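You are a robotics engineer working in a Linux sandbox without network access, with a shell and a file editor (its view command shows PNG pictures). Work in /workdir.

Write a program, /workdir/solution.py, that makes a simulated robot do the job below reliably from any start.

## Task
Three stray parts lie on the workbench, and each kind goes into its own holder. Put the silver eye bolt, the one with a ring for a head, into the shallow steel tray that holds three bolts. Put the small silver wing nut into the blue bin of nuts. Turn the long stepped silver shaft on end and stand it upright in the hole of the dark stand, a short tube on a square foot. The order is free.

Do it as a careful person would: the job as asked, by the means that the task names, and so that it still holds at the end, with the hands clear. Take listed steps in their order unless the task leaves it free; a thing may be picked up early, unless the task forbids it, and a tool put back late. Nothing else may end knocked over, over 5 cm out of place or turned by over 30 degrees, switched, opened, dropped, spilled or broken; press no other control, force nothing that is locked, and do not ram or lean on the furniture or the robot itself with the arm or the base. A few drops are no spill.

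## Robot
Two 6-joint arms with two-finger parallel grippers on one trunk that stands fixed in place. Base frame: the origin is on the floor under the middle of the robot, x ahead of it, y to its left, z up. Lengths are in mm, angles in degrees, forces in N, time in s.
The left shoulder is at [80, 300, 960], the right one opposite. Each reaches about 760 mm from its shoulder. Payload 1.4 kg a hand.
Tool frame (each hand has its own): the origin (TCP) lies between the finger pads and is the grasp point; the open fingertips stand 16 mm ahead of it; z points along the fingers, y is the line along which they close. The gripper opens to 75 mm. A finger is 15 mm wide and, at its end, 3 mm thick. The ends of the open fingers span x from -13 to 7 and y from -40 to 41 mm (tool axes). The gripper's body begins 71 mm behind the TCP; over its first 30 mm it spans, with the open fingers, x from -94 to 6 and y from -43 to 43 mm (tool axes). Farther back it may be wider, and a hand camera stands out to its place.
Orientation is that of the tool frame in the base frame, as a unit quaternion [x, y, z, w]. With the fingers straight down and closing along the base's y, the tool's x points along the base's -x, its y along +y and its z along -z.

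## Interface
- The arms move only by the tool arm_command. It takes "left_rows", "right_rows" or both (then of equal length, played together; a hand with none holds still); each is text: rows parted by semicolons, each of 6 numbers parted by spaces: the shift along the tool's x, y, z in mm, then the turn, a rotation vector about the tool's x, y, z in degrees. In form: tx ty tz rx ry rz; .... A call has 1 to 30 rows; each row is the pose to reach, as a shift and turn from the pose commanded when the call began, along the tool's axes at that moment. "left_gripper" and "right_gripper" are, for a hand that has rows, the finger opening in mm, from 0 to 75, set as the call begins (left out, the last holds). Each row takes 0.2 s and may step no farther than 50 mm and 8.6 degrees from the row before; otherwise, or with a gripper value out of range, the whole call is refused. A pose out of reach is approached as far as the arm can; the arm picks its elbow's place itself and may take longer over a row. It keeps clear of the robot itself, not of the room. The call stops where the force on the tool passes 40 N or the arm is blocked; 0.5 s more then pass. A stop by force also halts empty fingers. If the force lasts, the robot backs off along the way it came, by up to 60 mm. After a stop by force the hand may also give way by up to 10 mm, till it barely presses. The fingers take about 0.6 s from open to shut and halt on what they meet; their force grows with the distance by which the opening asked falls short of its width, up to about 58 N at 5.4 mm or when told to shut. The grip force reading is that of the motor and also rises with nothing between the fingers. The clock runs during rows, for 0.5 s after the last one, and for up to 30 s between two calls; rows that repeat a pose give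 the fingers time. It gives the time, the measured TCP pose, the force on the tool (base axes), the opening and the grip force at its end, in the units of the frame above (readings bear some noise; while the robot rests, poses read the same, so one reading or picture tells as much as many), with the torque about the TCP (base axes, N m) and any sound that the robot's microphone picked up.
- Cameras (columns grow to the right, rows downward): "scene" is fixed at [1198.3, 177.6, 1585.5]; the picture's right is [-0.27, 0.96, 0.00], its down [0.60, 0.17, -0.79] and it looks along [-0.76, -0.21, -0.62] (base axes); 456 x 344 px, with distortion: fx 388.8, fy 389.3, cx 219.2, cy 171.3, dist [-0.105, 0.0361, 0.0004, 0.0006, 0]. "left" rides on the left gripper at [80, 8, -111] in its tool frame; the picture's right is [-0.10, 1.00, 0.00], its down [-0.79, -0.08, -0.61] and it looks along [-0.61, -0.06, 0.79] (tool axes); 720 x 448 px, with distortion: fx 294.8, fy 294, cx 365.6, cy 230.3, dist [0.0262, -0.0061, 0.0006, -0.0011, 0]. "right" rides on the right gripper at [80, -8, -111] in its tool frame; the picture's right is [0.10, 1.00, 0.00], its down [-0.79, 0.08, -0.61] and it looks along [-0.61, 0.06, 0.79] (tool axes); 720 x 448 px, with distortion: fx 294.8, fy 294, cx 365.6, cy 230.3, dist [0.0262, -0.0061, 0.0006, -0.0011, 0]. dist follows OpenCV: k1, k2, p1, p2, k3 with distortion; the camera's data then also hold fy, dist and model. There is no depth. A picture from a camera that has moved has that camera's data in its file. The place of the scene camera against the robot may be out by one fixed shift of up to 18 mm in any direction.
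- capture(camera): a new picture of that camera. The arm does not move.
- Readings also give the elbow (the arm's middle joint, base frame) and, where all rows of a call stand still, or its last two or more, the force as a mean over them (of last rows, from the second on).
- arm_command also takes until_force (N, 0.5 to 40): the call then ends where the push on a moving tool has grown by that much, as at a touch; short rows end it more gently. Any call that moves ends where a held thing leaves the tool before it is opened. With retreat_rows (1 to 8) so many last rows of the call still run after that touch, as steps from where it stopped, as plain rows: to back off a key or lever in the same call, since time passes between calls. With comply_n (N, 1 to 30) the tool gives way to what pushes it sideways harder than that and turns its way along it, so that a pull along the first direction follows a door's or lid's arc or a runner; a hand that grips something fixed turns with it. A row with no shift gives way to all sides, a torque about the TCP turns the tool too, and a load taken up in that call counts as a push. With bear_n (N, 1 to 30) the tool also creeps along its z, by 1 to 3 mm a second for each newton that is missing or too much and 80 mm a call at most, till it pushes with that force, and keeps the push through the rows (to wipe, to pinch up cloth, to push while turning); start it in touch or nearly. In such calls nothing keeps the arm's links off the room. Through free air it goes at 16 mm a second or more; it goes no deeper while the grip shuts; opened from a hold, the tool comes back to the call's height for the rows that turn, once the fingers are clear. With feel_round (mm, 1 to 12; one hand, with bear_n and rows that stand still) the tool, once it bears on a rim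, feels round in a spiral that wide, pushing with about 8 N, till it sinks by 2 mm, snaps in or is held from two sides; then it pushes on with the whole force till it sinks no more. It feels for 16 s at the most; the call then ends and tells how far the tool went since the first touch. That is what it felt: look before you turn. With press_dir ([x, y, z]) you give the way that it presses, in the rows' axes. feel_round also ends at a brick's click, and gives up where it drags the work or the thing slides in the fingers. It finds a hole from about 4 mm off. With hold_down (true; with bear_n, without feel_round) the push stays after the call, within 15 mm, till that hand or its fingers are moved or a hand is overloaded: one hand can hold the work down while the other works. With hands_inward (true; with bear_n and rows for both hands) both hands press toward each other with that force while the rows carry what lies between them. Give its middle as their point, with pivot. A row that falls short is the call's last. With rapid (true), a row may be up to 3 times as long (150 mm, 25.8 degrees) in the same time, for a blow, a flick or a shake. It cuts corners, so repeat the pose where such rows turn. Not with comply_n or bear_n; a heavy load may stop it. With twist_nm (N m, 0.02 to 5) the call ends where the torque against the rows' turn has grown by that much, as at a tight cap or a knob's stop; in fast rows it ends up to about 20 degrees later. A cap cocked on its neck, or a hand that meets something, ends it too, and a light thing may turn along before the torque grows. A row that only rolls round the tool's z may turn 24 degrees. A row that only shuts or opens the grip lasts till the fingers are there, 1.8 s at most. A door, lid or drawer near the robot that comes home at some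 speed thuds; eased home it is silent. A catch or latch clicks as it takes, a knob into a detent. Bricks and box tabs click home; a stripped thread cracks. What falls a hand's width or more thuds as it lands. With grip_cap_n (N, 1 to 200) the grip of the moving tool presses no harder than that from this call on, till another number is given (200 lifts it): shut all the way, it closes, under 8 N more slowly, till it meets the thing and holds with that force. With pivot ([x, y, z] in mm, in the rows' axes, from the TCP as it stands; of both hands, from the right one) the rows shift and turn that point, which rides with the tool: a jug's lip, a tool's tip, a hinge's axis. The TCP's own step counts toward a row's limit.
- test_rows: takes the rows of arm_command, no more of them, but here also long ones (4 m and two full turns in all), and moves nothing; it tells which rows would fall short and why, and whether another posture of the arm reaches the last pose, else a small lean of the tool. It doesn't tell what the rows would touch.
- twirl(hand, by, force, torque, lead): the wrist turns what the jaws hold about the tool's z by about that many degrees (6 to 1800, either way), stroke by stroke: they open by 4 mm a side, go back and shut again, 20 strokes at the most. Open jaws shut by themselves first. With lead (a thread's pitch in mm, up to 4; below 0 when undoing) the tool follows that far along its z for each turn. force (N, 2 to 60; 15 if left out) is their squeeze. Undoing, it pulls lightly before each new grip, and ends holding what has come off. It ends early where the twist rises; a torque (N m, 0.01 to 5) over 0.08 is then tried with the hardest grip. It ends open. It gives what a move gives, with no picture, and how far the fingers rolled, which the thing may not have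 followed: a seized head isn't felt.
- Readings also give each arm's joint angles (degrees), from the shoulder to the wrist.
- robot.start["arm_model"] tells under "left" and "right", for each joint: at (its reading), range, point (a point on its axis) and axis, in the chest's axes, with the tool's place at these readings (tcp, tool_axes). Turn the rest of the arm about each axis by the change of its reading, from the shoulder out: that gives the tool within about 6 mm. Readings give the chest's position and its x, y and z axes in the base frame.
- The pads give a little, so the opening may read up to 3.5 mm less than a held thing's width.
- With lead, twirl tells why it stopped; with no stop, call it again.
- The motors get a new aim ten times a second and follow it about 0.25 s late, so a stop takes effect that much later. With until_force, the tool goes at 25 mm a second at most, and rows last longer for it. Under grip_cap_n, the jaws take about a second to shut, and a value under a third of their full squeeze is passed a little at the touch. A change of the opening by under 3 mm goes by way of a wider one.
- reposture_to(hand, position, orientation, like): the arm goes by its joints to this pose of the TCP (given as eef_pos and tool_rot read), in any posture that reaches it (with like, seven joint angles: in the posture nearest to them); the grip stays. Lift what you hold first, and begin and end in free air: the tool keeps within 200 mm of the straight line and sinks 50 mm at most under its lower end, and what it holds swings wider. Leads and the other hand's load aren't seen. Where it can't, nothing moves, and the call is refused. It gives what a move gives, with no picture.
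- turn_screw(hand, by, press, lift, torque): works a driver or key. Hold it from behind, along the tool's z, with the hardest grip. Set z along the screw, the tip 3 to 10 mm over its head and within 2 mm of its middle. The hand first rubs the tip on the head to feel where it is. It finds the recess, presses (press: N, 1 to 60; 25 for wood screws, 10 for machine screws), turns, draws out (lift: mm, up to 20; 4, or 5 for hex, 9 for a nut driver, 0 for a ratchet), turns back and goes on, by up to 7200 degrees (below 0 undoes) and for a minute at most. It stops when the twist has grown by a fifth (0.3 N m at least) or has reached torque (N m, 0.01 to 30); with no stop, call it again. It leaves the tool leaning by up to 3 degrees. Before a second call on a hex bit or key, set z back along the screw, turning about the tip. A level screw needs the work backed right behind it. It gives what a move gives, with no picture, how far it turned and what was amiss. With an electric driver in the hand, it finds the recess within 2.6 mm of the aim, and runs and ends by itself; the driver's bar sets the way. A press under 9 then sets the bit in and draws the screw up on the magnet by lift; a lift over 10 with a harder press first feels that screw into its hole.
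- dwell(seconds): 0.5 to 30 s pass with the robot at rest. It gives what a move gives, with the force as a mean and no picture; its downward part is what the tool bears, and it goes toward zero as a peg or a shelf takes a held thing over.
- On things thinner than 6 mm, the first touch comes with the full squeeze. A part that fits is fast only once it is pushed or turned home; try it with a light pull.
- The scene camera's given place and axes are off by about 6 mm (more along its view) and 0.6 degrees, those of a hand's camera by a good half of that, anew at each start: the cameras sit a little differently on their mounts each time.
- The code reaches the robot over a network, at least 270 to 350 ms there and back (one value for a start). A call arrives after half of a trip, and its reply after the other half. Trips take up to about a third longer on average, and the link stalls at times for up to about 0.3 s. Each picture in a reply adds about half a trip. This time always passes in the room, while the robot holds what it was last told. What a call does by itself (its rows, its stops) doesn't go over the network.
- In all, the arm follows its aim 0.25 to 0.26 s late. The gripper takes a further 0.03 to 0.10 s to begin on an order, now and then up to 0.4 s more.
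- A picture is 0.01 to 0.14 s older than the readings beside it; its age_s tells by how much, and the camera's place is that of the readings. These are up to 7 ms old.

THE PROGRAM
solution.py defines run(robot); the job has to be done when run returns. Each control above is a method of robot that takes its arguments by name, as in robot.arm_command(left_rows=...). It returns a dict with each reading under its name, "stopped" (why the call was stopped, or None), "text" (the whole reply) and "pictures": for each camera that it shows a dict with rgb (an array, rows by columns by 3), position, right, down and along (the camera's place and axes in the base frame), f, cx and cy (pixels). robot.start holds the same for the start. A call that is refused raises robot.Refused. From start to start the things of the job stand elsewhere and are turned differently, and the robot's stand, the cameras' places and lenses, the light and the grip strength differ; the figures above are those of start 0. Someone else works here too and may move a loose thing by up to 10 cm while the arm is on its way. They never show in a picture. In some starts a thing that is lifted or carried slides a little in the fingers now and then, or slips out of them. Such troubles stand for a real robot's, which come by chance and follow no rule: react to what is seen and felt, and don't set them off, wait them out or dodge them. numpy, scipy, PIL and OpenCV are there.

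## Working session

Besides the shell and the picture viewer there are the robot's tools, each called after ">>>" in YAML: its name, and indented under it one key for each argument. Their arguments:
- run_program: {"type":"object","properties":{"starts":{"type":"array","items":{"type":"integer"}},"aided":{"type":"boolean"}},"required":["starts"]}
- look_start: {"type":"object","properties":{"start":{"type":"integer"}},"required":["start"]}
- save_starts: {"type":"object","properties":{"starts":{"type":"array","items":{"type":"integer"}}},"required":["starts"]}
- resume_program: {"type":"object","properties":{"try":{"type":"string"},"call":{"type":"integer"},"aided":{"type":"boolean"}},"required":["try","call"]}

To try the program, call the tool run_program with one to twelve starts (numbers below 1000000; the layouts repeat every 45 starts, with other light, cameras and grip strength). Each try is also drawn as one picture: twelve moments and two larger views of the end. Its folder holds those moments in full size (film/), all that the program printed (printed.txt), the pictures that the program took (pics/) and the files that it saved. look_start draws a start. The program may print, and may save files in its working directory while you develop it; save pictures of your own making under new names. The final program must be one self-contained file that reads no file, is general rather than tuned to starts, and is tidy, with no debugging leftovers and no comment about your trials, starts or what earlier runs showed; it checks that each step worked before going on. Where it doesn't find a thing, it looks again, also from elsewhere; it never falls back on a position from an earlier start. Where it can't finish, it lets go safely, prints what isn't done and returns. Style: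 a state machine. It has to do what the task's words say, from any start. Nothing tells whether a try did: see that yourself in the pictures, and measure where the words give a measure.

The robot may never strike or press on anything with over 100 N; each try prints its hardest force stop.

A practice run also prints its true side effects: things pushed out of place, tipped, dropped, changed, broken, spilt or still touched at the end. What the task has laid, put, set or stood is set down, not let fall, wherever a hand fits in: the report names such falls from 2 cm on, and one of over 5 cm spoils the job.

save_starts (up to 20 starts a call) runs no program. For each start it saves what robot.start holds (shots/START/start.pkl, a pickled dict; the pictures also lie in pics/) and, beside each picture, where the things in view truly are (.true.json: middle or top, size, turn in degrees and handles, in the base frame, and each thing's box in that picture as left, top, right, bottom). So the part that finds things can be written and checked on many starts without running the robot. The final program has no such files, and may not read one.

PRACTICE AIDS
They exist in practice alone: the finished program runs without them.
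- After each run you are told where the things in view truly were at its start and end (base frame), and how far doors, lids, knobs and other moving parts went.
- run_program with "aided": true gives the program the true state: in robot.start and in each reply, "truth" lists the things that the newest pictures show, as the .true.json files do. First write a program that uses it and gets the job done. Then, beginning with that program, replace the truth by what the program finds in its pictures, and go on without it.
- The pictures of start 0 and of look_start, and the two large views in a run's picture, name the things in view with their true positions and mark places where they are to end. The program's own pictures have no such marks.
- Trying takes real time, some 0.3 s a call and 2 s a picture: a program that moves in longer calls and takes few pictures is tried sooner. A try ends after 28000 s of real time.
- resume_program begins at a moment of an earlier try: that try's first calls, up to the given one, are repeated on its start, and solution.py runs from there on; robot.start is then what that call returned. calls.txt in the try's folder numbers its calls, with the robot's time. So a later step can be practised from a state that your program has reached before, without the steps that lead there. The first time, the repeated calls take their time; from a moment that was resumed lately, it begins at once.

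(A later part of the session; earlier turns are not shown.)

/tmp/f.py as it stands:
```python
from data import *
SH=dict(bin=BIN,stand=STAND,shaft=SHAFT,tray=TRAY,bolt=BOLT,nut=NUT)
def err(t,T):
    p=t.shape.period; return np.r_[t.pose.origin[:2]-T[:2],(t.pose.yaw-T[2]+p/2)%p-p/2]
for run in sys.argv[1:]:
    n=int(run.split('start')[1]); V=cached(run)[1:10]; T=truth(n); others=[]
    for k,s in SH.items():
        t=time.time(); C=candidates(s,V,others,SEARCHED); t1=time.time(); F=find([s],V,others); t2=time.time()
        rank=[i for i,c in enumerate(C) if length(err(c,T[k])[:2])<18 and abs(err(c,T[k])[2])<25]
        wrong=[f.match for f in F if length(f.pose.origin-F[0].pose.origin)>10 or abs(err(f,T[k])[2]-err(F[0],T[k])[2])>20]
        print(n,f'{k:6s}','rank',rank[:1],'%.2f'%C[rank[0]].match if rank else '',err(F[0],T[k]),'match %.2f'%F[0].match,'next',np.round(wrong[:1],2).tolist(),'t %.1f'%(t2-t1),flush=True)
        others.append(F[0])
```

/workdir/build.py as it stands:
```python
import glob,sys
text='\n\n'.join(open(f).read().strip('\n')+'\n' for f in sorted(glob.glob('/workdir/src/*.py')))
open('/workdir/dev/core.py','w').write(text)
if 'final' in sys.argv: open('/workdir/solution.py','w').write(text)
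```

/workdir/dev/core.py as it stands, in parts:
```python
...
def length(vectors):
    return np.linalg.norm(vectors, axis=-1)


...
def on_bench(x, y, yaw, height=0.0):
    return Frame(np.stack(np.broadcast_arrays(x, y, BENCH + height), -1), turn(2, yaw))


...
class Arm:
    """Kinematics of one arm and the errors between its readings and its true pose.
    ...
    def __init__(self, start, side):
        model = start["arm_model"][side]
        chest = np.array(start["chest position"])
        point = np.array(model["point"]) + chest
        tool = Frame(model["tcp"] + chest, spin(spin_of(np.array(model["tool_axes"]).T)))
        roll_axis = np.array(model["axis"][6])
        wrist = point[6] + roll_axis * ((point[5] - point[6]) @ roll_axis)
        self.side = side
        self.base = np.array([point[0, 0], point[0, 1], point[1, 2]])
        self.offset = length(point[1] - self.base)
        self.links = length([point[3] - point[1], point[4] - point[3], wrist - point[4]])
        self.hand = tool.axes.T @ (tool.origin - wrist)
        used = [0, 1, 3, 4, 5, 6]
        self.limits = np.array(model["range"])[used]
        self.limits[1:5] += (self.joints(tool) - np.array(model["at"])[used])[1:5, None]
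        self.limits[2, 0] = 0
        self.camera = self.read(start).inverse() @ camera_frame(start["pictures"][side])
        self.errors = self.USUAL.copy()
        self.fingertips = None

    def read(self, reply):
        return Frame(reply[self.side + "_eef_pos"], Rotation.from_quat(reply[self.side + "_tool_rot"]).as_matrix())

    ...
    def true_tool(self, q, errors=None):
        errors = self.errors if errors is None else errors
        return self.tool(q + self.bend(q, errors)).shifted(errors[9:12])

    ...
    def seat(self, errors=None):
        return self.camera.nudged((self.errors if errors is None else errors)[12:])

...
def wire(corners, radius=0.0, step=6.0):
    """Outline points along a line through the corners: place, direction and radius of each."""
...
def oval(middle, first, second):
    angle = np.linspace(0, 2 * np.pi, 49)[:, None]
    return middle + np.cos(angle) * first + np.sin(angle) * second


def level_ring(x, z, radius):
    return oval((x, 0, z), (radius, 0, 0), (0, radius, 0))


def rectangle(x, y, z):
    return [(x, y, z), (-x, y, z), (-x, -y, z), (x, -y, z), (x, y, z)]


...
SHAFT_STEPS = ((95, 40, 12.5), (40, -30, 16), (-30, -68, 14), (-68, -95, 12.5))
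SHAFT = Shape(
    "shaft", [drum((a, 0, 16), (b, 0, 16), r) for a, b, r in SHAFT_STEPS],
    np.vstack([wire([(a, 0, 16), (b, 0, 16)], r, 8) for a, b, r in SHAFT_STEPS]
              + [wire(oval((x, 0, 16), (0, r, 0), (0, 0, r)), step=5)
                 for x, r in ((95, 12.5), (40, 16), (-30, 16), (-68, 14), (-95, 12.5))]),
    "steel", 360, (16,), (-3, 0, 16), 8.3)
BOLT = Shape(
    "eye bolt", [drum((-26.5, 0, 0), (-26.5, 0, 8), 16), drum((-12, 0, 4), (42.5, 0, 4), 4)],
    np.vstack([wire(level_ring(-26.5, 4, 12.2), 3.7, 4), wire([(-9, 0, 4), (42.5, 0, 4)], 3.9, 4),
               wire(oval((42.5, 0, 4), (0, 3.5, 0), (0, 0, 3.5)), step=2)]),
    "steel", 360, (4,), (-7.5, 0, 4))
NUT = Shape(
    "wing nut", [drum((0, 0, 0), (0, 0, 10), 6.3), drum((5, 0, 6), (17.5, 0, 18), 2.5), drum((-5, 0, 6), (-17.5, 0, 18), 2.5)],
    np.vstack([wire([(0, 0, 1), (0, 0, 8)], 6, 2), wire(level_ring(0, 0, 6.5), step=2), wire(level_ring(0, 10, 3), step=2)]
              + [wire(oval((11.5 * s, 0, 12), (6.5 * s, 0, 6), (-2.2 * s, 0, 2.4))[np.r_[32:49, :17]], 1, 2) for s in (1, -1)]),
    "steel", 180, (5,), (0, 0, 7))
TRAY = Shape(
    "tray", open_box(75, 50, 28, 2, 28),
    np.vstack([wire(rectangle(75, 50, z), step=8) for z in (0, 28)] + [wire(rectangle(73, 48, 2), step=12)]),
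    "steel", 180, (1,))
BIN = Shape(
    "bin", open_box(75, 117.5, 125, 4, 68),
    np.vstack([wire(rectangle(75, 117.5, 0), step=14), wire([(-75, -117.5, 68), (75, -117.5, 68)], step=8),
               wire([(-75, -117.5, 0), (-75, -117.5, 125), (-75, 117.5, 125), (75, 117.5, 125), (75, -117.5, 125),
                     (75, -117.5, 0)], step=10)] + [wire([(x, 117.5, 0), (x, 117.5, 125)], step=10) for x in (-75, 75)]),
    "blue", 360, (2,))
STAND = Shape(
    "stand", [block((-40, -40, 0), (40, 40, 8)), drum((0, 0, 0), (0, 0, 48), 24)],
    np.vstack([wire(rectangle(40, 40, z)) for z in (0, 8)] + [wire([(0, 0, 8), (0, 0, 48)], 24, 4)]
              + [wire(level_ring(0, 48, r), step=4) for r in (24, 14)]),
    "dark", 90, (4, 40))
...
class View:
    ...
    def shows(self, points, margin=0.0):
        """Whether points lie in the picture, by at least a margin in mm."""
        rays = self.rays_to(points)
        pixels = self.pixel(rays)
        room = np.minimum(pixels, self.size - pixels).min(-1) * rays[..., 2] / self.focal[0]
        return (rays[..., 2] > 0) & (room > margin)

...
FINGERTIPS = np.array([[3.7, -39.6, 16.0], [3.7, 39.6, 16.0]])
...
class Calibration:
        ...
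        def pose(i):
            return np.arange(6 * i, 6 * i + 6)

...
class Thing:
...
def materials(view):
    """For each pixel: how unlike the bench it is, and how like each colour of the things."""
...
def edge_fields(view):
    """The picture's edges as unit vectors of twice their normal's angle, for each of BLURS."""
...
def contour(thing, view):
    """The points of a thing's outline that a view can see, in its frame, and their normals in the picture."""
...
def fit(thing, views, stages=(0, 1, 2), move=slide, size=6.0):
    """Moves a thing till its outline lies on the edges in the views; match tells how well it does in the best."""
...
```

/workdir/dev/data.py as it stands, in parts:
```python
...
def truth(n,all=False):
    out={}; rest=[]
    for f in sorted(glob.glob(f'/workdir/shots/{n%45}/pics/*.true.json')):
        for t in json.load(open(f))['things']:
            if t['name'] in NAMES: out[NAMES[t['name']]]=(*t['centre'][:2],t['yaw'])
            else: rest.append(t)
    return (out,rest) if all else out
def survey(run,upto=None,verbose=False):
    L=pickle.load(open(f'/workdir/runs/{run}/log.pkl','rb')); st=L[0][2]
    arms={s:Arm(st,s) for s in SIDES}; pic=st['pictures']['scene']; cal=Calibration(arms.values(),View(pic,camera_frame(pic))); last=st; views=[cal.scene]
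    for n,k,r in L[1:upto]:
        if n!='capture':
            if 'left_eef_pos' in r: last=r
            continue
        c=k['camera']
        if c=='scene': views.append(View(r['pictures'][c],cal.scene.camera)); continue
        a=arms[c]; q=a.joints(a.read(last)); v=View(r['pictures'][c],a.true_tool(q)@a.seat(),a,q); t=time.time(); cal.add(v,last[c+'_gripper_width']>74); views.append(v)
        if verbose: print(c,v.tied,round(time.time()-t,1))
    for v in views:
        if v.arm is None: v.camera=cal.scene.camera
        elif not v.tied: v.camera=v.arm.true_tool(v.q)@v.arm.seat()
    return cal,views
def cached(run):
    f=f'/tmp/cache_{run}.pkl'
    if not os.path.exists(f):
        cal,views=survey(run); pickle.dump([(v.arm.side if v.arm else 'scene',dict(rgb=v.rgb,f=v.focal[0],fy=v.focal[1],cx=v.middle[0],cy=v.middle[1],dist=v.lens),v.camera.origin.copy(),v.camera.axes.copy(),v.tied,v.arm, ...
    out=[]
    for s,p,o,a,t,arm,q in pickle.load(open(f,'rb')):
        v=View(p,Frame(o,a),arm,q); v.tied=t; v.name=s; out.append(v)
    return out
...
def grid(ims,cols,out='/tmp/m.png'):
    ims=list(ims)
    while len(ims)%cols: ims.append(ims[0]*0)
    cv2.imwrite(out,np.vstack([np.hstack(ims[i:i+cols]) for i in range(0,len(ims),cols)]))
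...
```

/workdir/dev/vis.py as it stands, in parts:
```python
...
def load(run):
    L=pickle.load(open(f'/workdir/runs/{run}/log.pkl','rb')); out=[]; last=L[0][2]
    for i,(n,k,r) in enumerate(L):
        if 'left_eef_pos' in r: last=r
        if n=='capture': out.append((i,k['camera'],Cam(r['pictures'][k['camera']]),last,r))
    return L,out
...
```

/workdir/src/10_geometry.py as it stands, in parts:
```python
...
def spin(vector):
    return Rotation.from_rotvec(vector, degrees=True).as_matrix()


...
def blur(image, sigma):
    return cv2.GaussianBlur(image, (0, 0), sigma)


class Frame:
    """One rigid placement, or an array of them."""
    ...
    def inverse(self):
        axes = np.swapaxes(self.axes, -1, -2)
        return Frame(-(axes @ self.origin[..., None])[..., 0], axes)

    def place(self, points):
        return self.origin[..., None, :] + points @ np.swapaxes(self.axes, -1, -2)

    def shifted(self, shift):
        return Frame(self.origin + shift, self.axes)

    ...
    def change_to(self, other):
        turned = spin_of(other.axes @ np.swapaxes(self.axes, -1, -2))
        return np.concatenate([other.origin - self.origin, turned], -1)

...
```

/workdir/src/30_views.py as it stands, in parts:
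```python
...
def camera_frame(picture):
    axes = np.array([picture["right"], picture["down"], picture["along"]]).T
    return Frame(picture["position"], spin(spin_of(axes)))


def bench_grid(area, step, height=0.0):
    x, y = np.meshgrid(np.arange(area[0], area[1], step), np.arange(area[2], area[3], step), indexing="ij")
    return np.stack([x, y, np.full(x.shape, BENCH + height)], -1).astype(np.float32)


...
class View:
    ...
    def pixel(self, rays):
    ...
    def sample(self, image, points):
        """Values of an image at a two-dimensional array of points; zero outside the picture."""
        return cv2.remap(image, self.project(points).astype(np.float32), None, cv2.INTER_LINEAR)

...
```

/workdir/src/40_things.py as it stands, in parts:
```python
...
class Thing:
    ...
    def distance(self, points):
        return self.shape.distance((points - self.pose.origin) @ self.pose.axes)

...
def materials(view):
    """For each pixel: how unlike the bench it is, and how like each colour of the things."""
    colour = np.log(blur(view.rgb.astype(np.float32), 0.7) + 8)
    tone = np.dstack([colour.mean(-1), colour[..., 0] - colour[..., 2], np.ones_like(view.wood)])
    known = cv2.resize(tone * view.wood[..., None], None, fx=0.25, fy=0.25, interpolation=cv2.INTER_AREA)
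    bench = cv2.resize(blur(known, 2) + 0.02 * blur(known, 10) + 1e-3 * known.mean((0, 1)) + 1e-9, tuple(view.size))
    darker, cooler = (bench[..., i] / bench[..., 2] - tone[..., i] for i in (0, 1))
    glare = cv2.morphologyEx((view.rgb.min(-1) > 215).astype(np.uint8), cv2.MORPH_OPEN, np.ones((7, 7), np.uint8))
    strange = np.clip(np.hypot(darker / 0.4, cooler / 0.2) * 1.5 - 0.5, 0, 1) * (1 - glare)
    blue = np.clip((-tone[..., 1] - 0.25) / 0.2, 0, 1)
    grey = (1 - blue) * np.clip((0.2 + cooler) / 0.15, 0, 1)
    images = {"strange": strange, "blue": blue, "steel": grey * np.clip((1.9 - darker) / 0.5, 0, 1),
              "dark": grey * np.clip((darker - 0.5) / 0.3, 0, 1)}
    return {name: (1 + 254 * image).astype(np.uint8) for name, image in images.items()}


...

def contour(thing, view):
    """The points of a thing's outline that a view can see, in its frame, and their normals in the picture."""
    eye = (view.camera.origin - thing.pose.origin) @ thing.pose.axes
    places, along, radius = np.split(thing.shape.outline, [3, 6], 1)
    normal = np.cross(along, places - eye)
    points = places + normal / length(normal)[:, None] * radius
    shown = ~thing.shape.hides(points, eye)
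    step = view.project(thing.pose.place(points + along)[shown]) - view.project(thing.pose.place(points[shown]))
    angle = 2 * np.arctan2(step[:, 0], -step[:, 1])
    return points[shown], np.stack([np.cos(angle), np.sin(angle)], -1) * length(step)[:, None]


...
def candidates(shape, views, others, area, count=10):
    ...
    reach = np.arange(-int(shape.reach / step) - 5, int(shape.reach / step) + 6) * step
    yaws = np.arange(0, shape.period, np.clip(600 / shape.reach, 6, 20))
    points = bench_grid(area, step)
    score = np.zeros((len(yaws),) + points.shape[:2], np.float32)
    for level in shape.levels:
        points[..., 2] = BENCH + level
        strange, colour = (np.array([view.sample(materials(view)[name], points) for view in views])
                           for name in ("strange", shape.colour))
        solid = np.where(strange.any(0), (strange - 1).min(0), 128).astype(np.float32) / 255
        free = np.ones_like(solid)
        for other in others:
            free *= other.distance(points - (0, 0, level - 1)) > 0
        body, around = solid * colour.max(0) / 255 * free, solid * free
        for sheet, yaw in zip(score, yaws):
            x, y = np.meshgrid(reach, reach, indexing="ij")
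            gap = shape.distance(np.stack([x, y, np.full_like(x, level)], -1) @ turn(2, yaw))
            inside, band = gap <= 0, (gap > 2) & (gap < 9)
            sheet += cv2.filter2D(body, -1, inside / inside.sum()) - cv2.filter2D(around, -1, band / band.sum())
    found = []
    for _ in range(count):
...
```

```bash
cd /workdir; cat > /tmp/a.py <<'E'
from data import *
off={0:(4,-6),1:(0,4.5),2:(-1.3,-2.7),3:(15.3,1),4:(5.4,-1.7),5:(-9.6,.5),6:(.8,-2.5),7:(-4.7,4.3)}
def fitarm(arm,views,shift,spread):
    def f(e):
        r=[(e-Arm.USUAL)/spread]
        for v in views:
            r.append((arm.true_tool(v.q,e)@arm.seat(e)).change_to(v.camera.shifted(shift))/(0.9,0.9,0.7,.12,.12,.12))
        r.append((views[0].pixel(arm.seat(e).inverse().place(FINGERTIPS))-arm.fingertips).ravel()/.6)
        return np.concatenate(r)
    s=least_squares(f,arm.errors,diff_step=None,x_scale=spread); return s.x,2*s.cost
E=[]
for n in range(8):
    V=cached(f'008_start{n}')
    print(n,'scene',V[0].camera.origin-off[n]@np.eye(3)[:2]-camera_frame(pickle.load(open(f'shots/{n}/start.pkl','rb'))['pictures']['scene']).origin)
    for own in (V[1:5],V[5:9]):
        own=[v for v in own if v.tied]; arm=own[0].arm
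        e,c=fitarm(arm,own,(0,0,0),Arm.SPREAD); e2,c2=fitarm(arm,own,np.r_[-np.array(off[n]),0],Arm.SPREAD)
        print('  ',round(c),round(c2),e2); E.append(e2)
print(np.mean(E,0)); print(np.std(E,0))
E
dev/py /tmp/a.py
```

```text
0 scene [-10.3  -6.1 -13.5]
   23 36 [-0.2 -1.  -0.  -2.2  0.8  1.1  0.5  0.3  0.2 -5.5  3.3 -1.8  2.5  1.3 -1.5 -0.1  0.  -0.2]
   21 24 [ 0.3 -0.2  0.   1.4  1.  -0.2  0.6  0.3  0.2  1.   3.9 -0.3  0.3 -4.9 -0.2  0.4 -0.1 -0.2]
1 scene [19.9  7.8 -2.6]
   28 36 [-0.6 -0.2 -0.1  0.8 -2.2  2.8  0.6  0.3  0.2  1.7 -4.9  0.1  2.1  1.4  1.3  0.3 -0.2 -0. ]
   21 19 [ 0.2 -0.7  0.  -1.2 -0.5 -1.3  0.5  0.3  0.2 -2.1 -0.6 -1.3  2.2  1.1 -4.5  0.2  0.1 -0.1]
2 scene [-10.2  -0.3 -13.8]
   22 23 [ 0.2 -0.3 -0.1  0.4  1.4  0.7  0.6  0.3  0.2  1.4  1.3 -0.3 -6.4  1.4  2.1 -0.1 -0.4 -0.2]
   28 29 [ 0.4 -0.3 -0.   0.3  1.6  2.1  0.6  0.3  0.2  0.6  1.9 -0.4  4.7  4.8 -3.5 -0.1 -0.1  0.1]
3 scene [  2.9  -4.7 -10.6]
   17 52 [-0.4 -1.5  0.2 -3.4 -0.6 -0.1  0.4  0.3  0.2 -9.1  0.3 -3.1  2.7  1.8 -2.9 -0.1  0.2  0.1]
   24 62 [ 0.1 -1.6  0.3 -3.6 -0.3  5.1  0.3  0.3  0.2 -9.1 -0.7 -4.2 -3.7  2.1  2.2 -0.2  0.  -0.2]
4 scene [11.6 -0.9 -2.7]
   20 23 [ 0.2 -0.7  0.  -0.7  1.  -1.1  0.5  0.3  0.2 -2.6  0.9 -1.2  4.8 -5.3 -3.3 -0.  -0.2  0.1]
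   16 24 [ 0.5 -1.   0.1 -1.9  0.4 -2.6  0.5  0.3  0.2 -4.4  1.1 -2.2  1.6  0.4 -2.2  0.2 -0.1  0.1]
5 scene [ 7.6 -6.9 -1.1]
   20 30 [-0.2  0.3 -0.2  1.8 -1.1  0.1  0.6  0.2  0.2  5.1 -2.2  1.2 -0.6  1.2  0.8 -0.   0.  -0.2]
   24 42 [-0.2  0.4 -0.1  2.4 -0.4 -1.4  0.6  0.2  0.2  6.8  1.9  1.6 -1.8 -0.9  2.7  0.  -0.1 -0.1]
6 scene [  4.6   5.6 -16.2]
   19 18 [-0.  -0.3 -0.1  0.2  0.5  1.3  0.5  0.2  0.2  0.1 -0.1 -0.   0.3  1.6 -1.2 -0.5 -0.3 -0.1]
   25 28 [ 0.3 -0.6 -0.1 -0.6  0.4 -6.3  0.6  0.3  0.2 -1.2  2.9 -0.2 -0.6  2.6 -1.7  0.  -0.  -0.2]
7 scene [-2.8 -7.  -2.8]
   25 33 [-0.9 -0.2 -0.1  1.4 -2.5  4.7  0.6  0.2  0.2  2.2 -4.4  0.4 -1.7  1.6 -0.7  0.2 -0.1  0.1]
   20 24 [ 0.2 -0.1 -0.2  1.6  1.   2.4  0.6  0.2  0.2  3.9 -0.5  0.7 -0.6 -2.3 -0.5  0.3 -0.2  0.2]
[-0.  -0.5 -0.  -0.2  0.   0.5  0.5  0.3  0.2 -0.7  0.3 -0.7  0.4  0.5 -0.8  0.  -0.1 -0.1]
[0.4 0.6 0.1 1.8 1.2 2.7 0.1 0.  0.  4.5 2.4 1.5 2.9 2.6 2.1 0.2 0.1 0.1]
```

```bash
cd /workdir; cat > /tmp/a.py <<'E'
from data import *
off={0:(4,-6),1:(0,4.5),2:(-1.3,-2.7),3:(15.3,1),4:(5.4,-1.7),5:(-9.6,.5),6:(.8,-2.5),7:(-4.7,4.3)}
def fitboth(V,shift,extra):
    owns=[[v for v in o if v.tied] for o in (V[1:5],V[5:9])]
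    def f(x):
        r=[x[36:]/extra]; T=Frame(x[36:39]+(0,0,960),spin(x[39:]))@Frame((0,0,-960))
        for e,views in zip(x[:36].reshape(2,-1),owns):
            arm=views[0].arm; r.append((e-Arm.USUAL)/Arm.SPREAD)
            for v in views: r.append((T@arm.true_tool(v.q,e)@arm.seat(e)).change_to(v.camera.shifted(shift))/(0.9,0.9,0.7,.12,.12,.12))
            r.append((views[0].pixel(arm.seat(e).inverse().place(FINGERTIPS))-arm.fingertips).ravel()/.6)
        return np.concatenate(r)
    s=least_squares(f,np.r_[owns[0][0].arm.errors,owns[1][0].arm.errors,np.zeros(6)]+1e-3); return s.x,2*s.cost
np.set_printoptions(precision=2)
for n in range(8):
    V=cached(f'008_start{n}'); sh=np.r_[-np.array(off[n]),0]
    x,c=fitboth(V,sh,np.array([15,15,5,1,1,1])); print(n,round(c),x[36:],x[[1,3,19,21]])
    st=pickle.load(open(f'shots/{n}/start.pkl','rb')); print('   chest',st['chest position'],st['chest axes'])
E
dev/py /tmp/a.py
```

```text
0 36 [-1.55  4.74 -2.71 -0.1  -0.64  0.24] [-0.5  -2.06  0.11  1.59]
   chest [-0.1, 0.1, 960.1] [[1.0, 0.0, 0.0], [0.0, 1.0, 0.0], [0.0, 0.0, 1.0]]
1 32 [ 2.87 -4.19 -4.15 -0.12 -0.96 -0.27] [-0.    1.36 -0.29 -0.93]
   chest [0.1, -0.0, 959.8] [[1.0, 0.0, 0.0], [0.0, 1.0, 0.0], [0.0, 0.0, 1.0]]
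2 38 [ 4.56  2.57 -4.04 -0.01 -0.81  0.02] [-0.14  0.93 -0.19  0.85]
   chest [-0.1, -0.0, 960.0] [[1.0, 0.0, 0.0], [0.0, 1.0, 0.0], [0.0, 0.0, 1.0]]
3 38 [-13.41  -0.18  -2.7   -0.13  -0.62  -0.21] [-0.48 -3.45 -0.39 -3.96]
   chest [0.0, -0.1, 960.0] [[1.0, 0.0, 0.0], [0.0, 1.0, 0.0], [0.0, 0.0, 1.0]]
4 27 [-2.95  1.04 -3.64 -0.08 -0.75  0.07] [-0.12 -0.46 -0.52 -1.72]
   chest [-0.1, -0.1, 960.1] [[1.0, 0.0, 0.0], [0.0, 1.0, 0.0], [0.0, 0.0, 1.0]]
5 27 [12.76  0.   -4.04  0.03 -1.   -0.02] [-0.    2.56  0.12  3.14]
   chest [-0.1, 0.0, 960.1] [[1.0, 0.0, 0.0], [0.0, 1.0, 0.0], [0.0, 0.0, 1.0]]
6 31 [ 1.66  2.85 -2.67 -0.   -0.88 -0.11] [ 0.05  0.44 -0.22 -0.38]
   chest [-0.1, -0.1, 960.0] [[1.0, 0.0, 0.0], [0.0, 1.0, 0.0], [0.0, 0.0, 1.0]]
7 32 [ 7.7  -3.98 -3.55  0.11 -0.83  0.09] [-0.26  1.85 -0.09  2.16]
   chest [0.1, -0.0, 960.1] [[1.0, 0.0, 0.0], [0.0, 1.0, 0.0], [0.0, 0.0, 1.0]]
```

```bash
cd /workdir; cat > /tmp/a.py <<'E'
from data import *
ims=[]
for n in (7,3,5):
    V=cached(f'008_start{n}')[1:10]
    for level in (1,5,16):
        p=bench_grid((430,920,-400,420),1.3,level)
        S=np.array([v.sample(materials(v)['strange'],p) for v in V]); C=np.array([v.sample(materials(v)['steel'],p) for v in V])
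        solid=np.where(S.any(0),(S-1).min(0),128)
        ims.append(np.dstack([solid,solid,solid*(C.max(0)/255)]).astype(np.uint8)[::-1,::-1])
grid(ims,3)
E
dev/py /tmp/a.py
```

```text
(no output)
```

View /tmp/m.png

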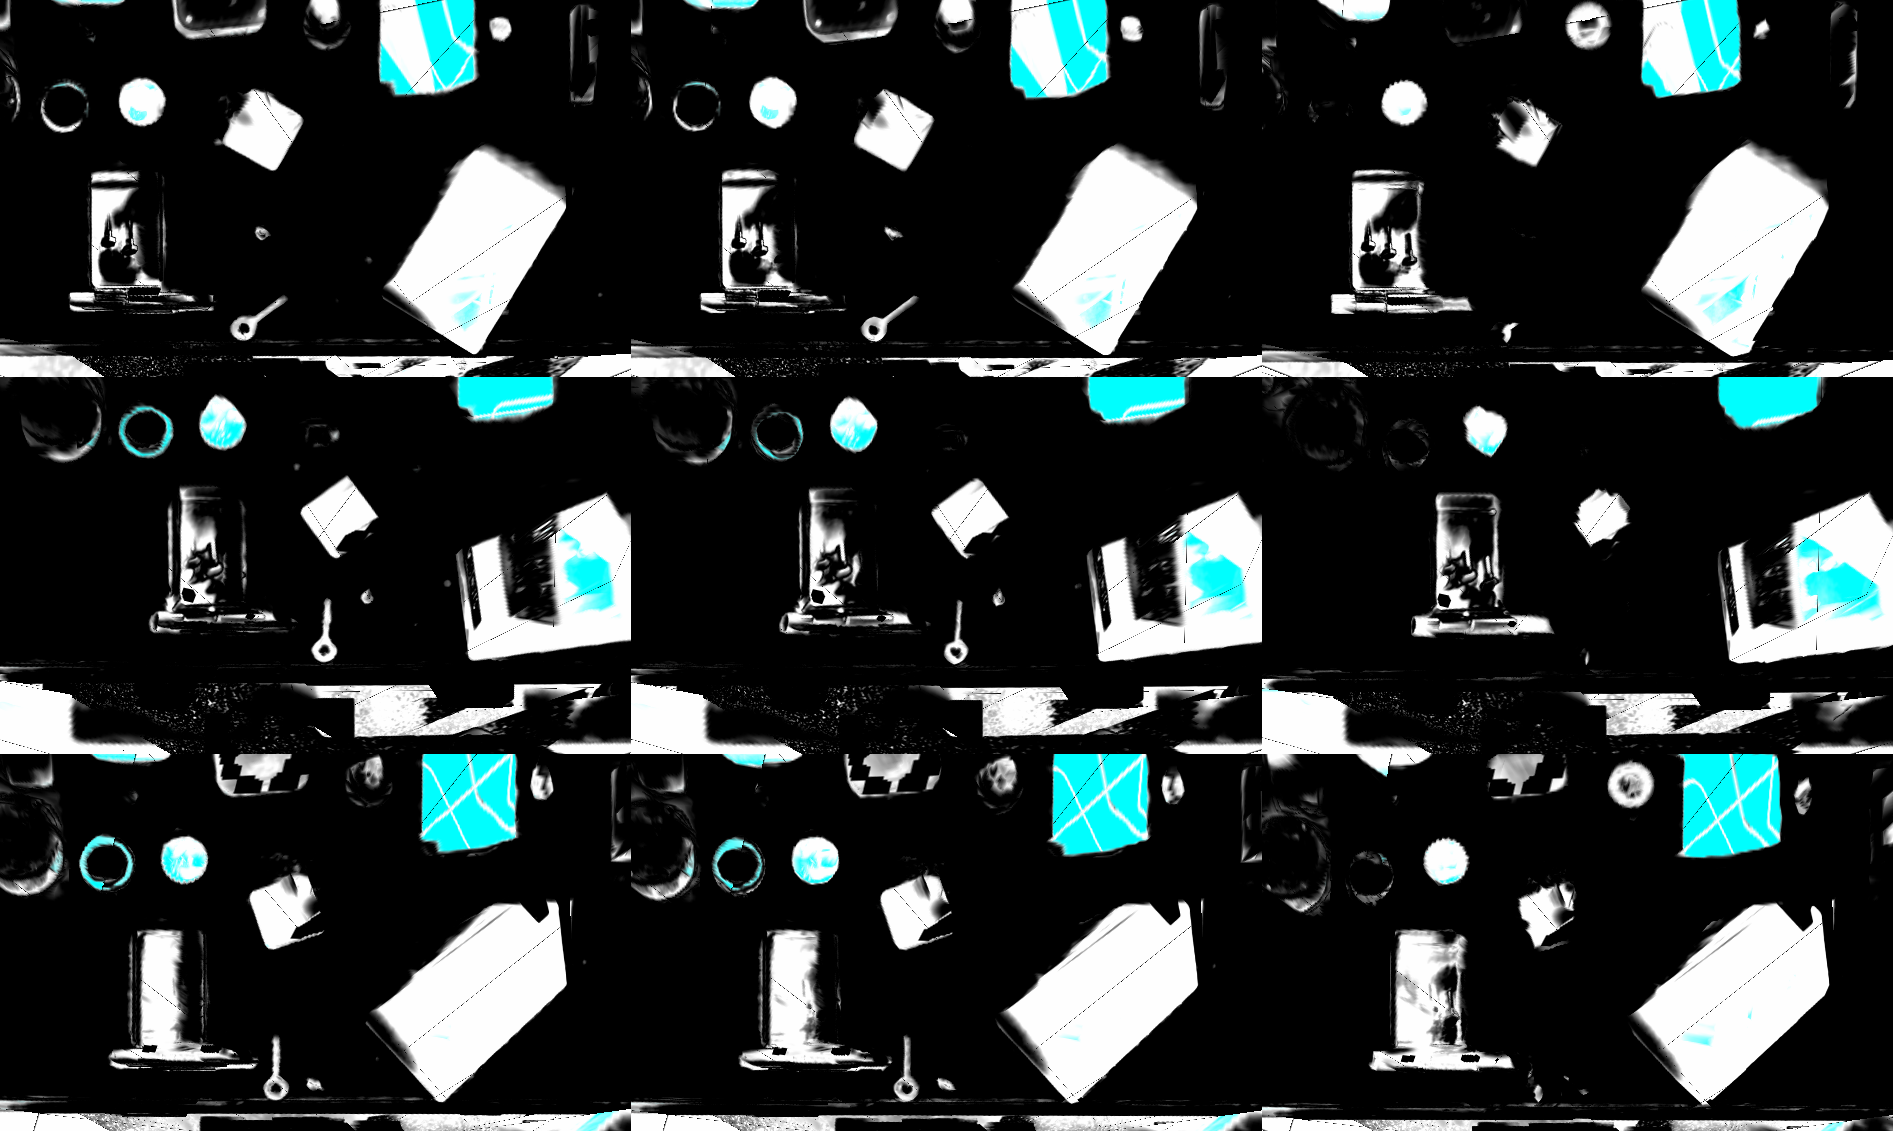

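```bash
cd /workdir; python - <<'E'
s=open('/workdir/src/40_things.py').read()
s=s.replace("blur(known, 2) + 0.02 * blur(known, 10) + 1e-3","blur(known, 7) + 1e-3")
s=s.replace("""* 1.5 - 0.5, 0, 1) * (1 - glare)
""","""* 1.5 - 0.5, 0, 1) * (1 - glare)
    strange = cv2.morphologyEx(strange, cv2.MORPH_CLOSE, np.ones((3, 3), np.uint8))
""")
s=s.replace("""        solid = np.where(strange.any(0), (strange - 1).min(0), 128).astype(np.float32) / 255
""","""        solid = (strange.sum(0, np.float32) / 255 / np.maximum((strange > 0).sum(0, np.float32), 1)) ** 2
""")
s=s.replace("other.distance(points - (0, 0, level - 1)) > 0","other.distance(points - (0, 0, level - min(other.shape.levels))) > 3")
open('/workdir/src/40_things.py','w').write(s)
s=open('/workdir/dev/data.py').read()
s=s.replace("            else: rest.append(t)\n","            else: rest.append(t)\n    if 'shaft' in out: out['shaft']=(out['shaft'][0],out['shaft'][1]-3,-90)\n")
s=s[:s.index('def contour')]
open('/workdir/dev/data.py','w').write(s)
E
python build.py; sed -i 's/solid=np.where.*/solid=255*(S.sum(0)\/255\/np.maximum((S>0).sum(0),1))**2/' /tmp/a.py; dev/py /tmp/a.py; dev/py /tmp/f.py 008_start{0,2,4,6} > /tmp/o0 & dev/py /tmp/f.py 008_start{1,3,5,7}; wait; cat /tmp/o0
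```

```text
1 bin    rank [0] 0.51 [2.5 4.9 0.1] match 0.37 next [0.27] t 3.5
1 stand  rank [0] 1.22 [-0.3  5.1  0.1] match 0.43 next [] t 1.4
1 shaft  rank [1] 0.42 [0.7 3.9 0.6] match 0.25 next [0.17] t 1.8
1 tray   rank [6] 0.50 [-1.1  3.6  1.3] match 0.33 next [0.24] t 1.3
1 bolt   rank [0] 0.80 [0.4 4.1 0.2] match 0.43 next [] t 1.7
1 nut    rank [6] 0.62 [ 0.1  5.6 -3.4] match 0.25 next [0.13] t 1.7
3 bin    rank []  [16.3 -1.7 -0.1] match 0.31 next [0.25] t 3.5
3 stand  rank [0] 1.36 [14.6  1.  -0.3] match 0.39 next [] t 1.8
3 shaft  rank []  [ 123.8 -414.9    5.7] match 0.20 next [0.18] t 2.0
3 tray   rank [3] 0.37 [12.8  0.   0.5] match 0.38 next [0.29] t 1.6
3 bolt   rank [0] 0.66 [16.   1.2  0.2] match 0.38 next [0.28] t 1.9
3 nut    rank [3] 0.70 [15.2  0.9  3.2] match 0.25 next [0.11] t 1.7
5 bin    rank [0] 0.52 [-10.3   0.3   0. ] match 0.34 next [0.31] t 3.9
5 stand  rank [0] 0.97 [-9.9  0.2 -0.3] match 0.43 next [] t 1.6
5 shaft  rank [0] 0.49 [-8.5  1.  -0. ] match 0.27 next [0.14] t 2.0
5 tray   rank [2] 0.50 [-9.3  0.2  0.6] match 0.36 next [0.2] t 1.5
5 bolt   rank [0] 0.67 [-9.1  0.4  0.3] match 0.37 next [] t 1.8
5 nut    rank [1] 0.68 [-10.2   1.3   3.5] match 0.27 next [] t 1.6
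7 bin    rank [2] 0.45 [-4.3  3.5  0.3] match 0.35 next [0.26] t 3.8
7 stand  rank [0] 1.07 [-4.8  4.4 -0.1] match 0.44 next [] t 1.7
7 shaft  rank [0] 0.47 [-4.6  4.1  0.1] match 0.25 next [0.18] t 2.0
7 tray   rank [5] 0.51 [-8.9  4.7 -0.3] match 0.37 next [0.24] t 1.2
7 bolt   rank [0] 0.74 [-4.8  4.1 -0.2] match 0.41 next [] t 1.7
7 nut    rank [0] 0.74 [-5.4  4.5  0.4] match 0.28 next [0.15] t 1.5
0 bin    rank [1] 0.51 [ 6.8 -4.9 -0.4] match 0.31 next [0.25] t 3.5
0 stand  rank [0] 1.08 [ 3.6 -7.5  0. ] match 0.46 next [] t 1.4
0 shaft  rank [0] 0.46 [ 6.7 -5.2 -0.7] match 0.24 next [0.16] t 1.8
0 tray   rank [1] 0.56 [ 2.1 -6.9 -0.7] match 0.36 next [] t 1.3
0 bolt   rank [0] 0.73 [ 4.6 -5.8 -0.5] match 0.40 next [0.19] t 1.7
0 nut    rank [8] 0.51 [ 2.4 -4.4 -4.6] match 0.25 next [0.14] t 1.5
2 bin    rank [1] 0.46 [-1.5  0.3  0.9] match 0.36 next [0.27] t 3.5
2 stand  rank [0] 1.09 [-1.8 -3.4  0.4] match 0.43 next [] t 1.8
2 shaft  rank [0] 0.52 [ 0.1 -2.7 -0. ] match 0.25 next [0.14] t 2.0
2 tray   rank [7] 0.51 [ 0.1 -3.3 -0. ] match 0.34 next [0.21] t 1.5
2 bolt   rank [0] 0.72 [-0.8 -1.9 -1.5] match 0.37 next [] t 2.0
2 nut    rank [2] 0.62 [-1.2 -2.8 -1.3] match 0.24 next [0.21] t 1.8
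4 bin    rank [0] 0.49 [12.   0.8 -0.3] match 0.31 next [0.24] t 3.8
4 stand  rank [0] 0.99 [ 5.  -1.6  0.6] match 0.40 next [] t 1.8
4 shaft  rank [0] 0.54 [ 6.  -1.4  0.3] match 0.23 next [0.15] t 2.1
4 tray   rank [0] 0.50 [ 5.2 -1.9  0.7] match 0.36 next [] t 1.5
4 bolt   rank [0] 0.74 [ 5.7 -2.  -0.1] match 0.41 next [] t 1.9
4 nut    rank [1] 0.69 [ 5.2 -1.4 -1.7] match 0.27 next [0.19] t 1.5
6 bin    rank [3] 0.44 [ 1.9 -2.3  0.3] match 0.34 next [0.31] t 3.7
6 stand  rank [0] 1.12 [ 0.7 -3.1 -0.2] match 0.44 next [] t 1.7
6 shaft  rank [0] 0.48 [ 1.8 -3.1 -0. ] match 0.27 next [0.18] t 1.9
6 tray   rank [6] 0.52 [-2.7 -3.5 -0. ] match 0.39 next [0.24] t 1.3
6 bolt   rank [0] 0.67 [ 1.7 -2.5 -0.5] match 0.43 next [0.17] t 1.7
6 nut    rank [3] 0.68 [ 0.6 -3.4  6.7] match 0.24 next [0.15] t 1.6
```

View /tmp/m.png

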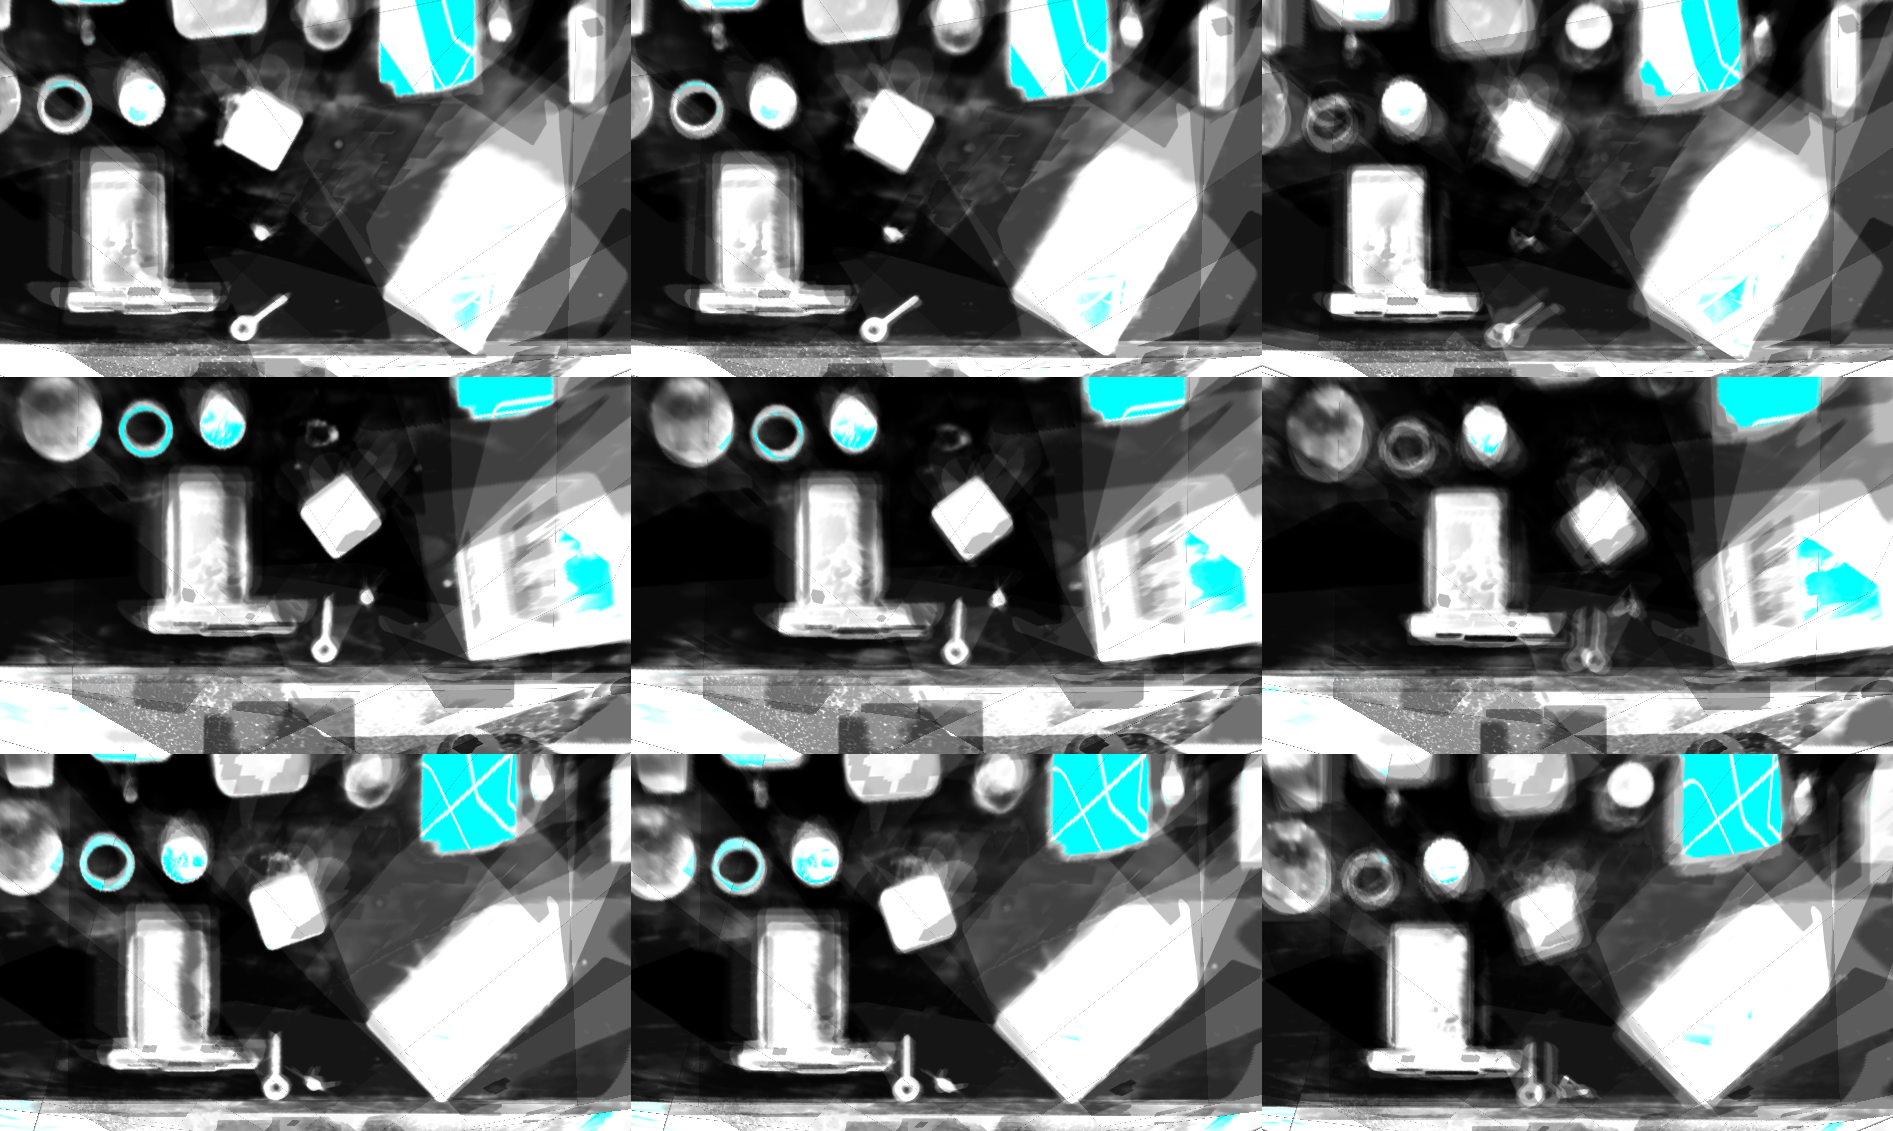

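```bash
cd /workdir; cat > /tmp/a.py <<'E'
from data import *
import core
edge=lru_cache(None)(lambda v:core.edge_fields.__wrapped__(v)[2].astype(np.float32))
SH=dict(bin=BIN,stand=STAND,shaft=SHAFT,tray=TRAY,bolt=BOLT,nut=NUT)
off={0:(4,-6),1:(0,4.5),2:(-1.3,-2.7),3:(15.3,1),4:(5.4,-1.7),5:(-9.6,.5),6:(.8,-2.5),7:(-4.7,4.3)}
D=[]
for n in range(8):
    V=[v for v in cached(f'008_start{n}')[1:9] if v.tied]; T=truth(n); P={}
    for k,s in SH.items():
        g=Thing(s,on_bench(T[k][0]+off[n][0],T[k][1]+off[n][1],T[k][2])); P[k]=g.pose if k in('tray','bin') else fit(g,V,(2,2)).pose
    D.append((V,P))
def score(k,rows):
    s=copy.copy(SH[k]); s.outline=rows; s.solids=[(f,h-np.minimum(h/2,1.5),r*.9) for f,h,r in s.solids]; a=b=0
    for V,P in D:
        for v in V:
            t=Thing(s,P[k])
            if not v.shows(t.centre): continue
            p,nn=contour(t,v)
            if len(p)==0: continue
            a+=(v.sample(edge(v),t.pose.place(p)[None])[0]*nn).sum()/127; b+=length(nn).sum()
    return a/max(b,1e-9)
def tune(name,k,f,x0,steps=(2,1,.5)):
    x=np.array(x0,float); best=s0=score(k,f(*x))
    for st in steps:
        for rep in range(2):
            for i in range(len(x)):
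                for d in (-2*st,-st,st,2*st):
                    y=x.copy(); y[i]+=d; s=score(k,f(*y))
                    if s>best: best,xb=s,y; x=y
    print(name,x0,'%.2f'%s0,'->',x,'%.2f'%best,flush=True)
R=lambda x,y,z:wire(rectangle(x,y,z),step=10)
if sys.argv[1]=='0':
    tune('rim','tray',R,(75,50,28)); tune('rim in','tray',R,(72,47,28),(.5,)); tune('bot','tray',R,(75,50,0)); tune('floor','tray',R,(71,46,3))
    tune('bin bot','bin',R,(75,117,0)); tune('bin rim','bin',lambda x,y,y2,z:wire([(-x,-y2,z),(-x,y,z),(x,y,z),(x,-y2,z)],step=14),(75,117,117,125))
    tune('bin front','bin',lambda y,z:wire([(-60,-y,z),(60,-y,z)],step=14),(117,68)); tune('bin posts','bin',lambda x,y,y2:np.vstack([wire([(a,b,0),(a,b,120)],step=14) for a in(x,-x) for b in (y,-y2)]),(75,117,117))
    tune('bin floor','bin',R,(70,113,4))
    tune('foot top','stand',lambda x,z:R(x,x,z),(40,8)); tune('foot bot','stand',lambda x,z:R(x,x,z),(40,0))
    tune('tube top','stand',lambda r,z:wire(level_ring(0,z,r)),(24,48)); tune('hole','stand',lambda r,z:wire(level_ring(0,z,r),step=4),(14,48),(1,.5)); tune('tube','stand',lambda r:wire([(0,0,8),(0,0,48)],r),(24,))
else:
    for a,b,r in SHAFT_STEPS: tune(f'shaft {a}','shaft',lambda r,z:wire([(a,0,z),(b,0,z)],r,8),(r,16),(.5,))
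    for x,r in ((95, 12.5), (40, 16), (-30, 16), (-68, 14), (-95, 12.5)): tune('ring','shaft',lambda x,r:wire(oval((x,0,16),(0,r,0),(0,0,r)),step=5),(x,r),(1,.5))
    tune('eye','bolt',lambda x,R,r:wire(level_ring(x,4,R),r,4),(-26.5,12.2,3.7),(.4,.2)); tune('shank','bolt',lambda z,r:wire([(-9,0,z),(42,0,z)],r,4),(4,3.9),(.4,.2)); tune('end','bolt',lambda x:wire(oval((x,0,4),(0,3.5,0),(0,0,3.5)),step=2),(42.5,),(.5,))
    tune('hub','nut',lambda r:wire([(0,0,1),(0,0,8)],r,2),(6,),(.4,.2)); tune('hub bot','nut',lambda r,z:wire(level_ring(0,z,r),step=2),(6.5,0),(.4,.2)); tune('hole','nut',lambda r,z:wire(level_ring(0,z,r),step=2),(3,10),(.4,.2)); tune('top','nut',lambda r,z:wire(level_ring(0,z,r),step=2),(5.5,10),(.4,.2))
    tune('wing','nut',lambda x,z,a,b,c,d,r:np.vstack([wire(oval((x*s,0,z),(a*s,0,b),(c*s,0,d))[np.r_[32:49,:17]],r,2) for s in(1,-1)]),(11.5,12,6.5,6,-2.2,2.4,1),(.5,.25))
E
dev/py /tmp/a.py 0 > /tmp/o0 & dev/py /tmp/a.py 1; wait; cat /tmp/o0
```

```text
shaft 95 (12.5, 16) 0.28 -> [12.  15.5] 0.29
shaft 40 (16, 16) 0.31 -> [15.5 16. ] 0.33
shaft -30 (14, 16) 0.19 -> [12.5 16.5] 0.32
shaft -68 (12.5, 16) 0.37 -> [12.5 16. ] 0.37
ring (95, 12.5) 0.05 -> [92.  11.5] 0.17
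ring (40, 16) 0.12 -> [40.  14.5] 0.15
ring (-30, 16) 0.10 -> [-29.5  15. ] 0.12
ring (-68, 14) 0.04 -> [-67.5  12. ] 0.11
ring (-95, 12.5) 0.05 -> [-97.5  11.5] 0.23
eye (-26.5, 12.2, 3.7) 0.31 -> [-26.3  12.6   3.7] 0.31
shank (4, 3.9) 0.32 -> [3.6 4.1] 0.32
end (42.5,) 0.04 -> [42.5] 0.04
hub (6,) 0.08 -> [7.2] 0.10
hub bot (6.5, 0) 0.20 -> [ 6.7 -0.6] 0.22
hole (3, 10) 0.21 -> [3.8 9.2] 0.23
top (5.5, 10) 0.15 -> [3.7 9.2] 0.23
wing (11.5, 12, 6.5, 6, -2.2, 2.4, 1) 0.16 -> [12.  12.   5.5  5.5 -3.   3.1  0. ] 0.20
rim (75, 50, 28) 0.31 -> [72.5 49.  28. ] 0.38
rim in (72, 47, 28) 0.32 -> [72.5 49.  28. ] 0.38
bot (75, 50, 0) 0.27 -> [68.5 47.  -2. ] 0.41
floor (71, 46, 3) 0.28 -> [58.5 47.  -2. ] 0.44
bin bot (75, 117, 0) 0.13 -> [ 70.5 107.    0. ] 0.36
bin rim (75, 117, 117, 125) 0.30 -> [ 73. 115. 110. 125.] 0.34
bin front (117, 68) 0.28 -> [115.  68.] 0.35
bin posts (75, 117, 117) 0.10 -> [ 73. 111. 115.] 0.23
bin floor (70, 113, 4) 0.34 -> [ 69.5 114.    4. ] 0.34
foot top (40, 8) 0.28 -> [39.  7.] 0.31
foot bot (40, 0) 0.32 -> [38.5  0. ] 0.41
tube top (24, 48) 0.36 -> [23.5 47. ] 0.40
hole (14, 48) 0.45 -> [13.5 47.5] 0.47
tube (24,) 0.26 -> [23.] 0.29
```

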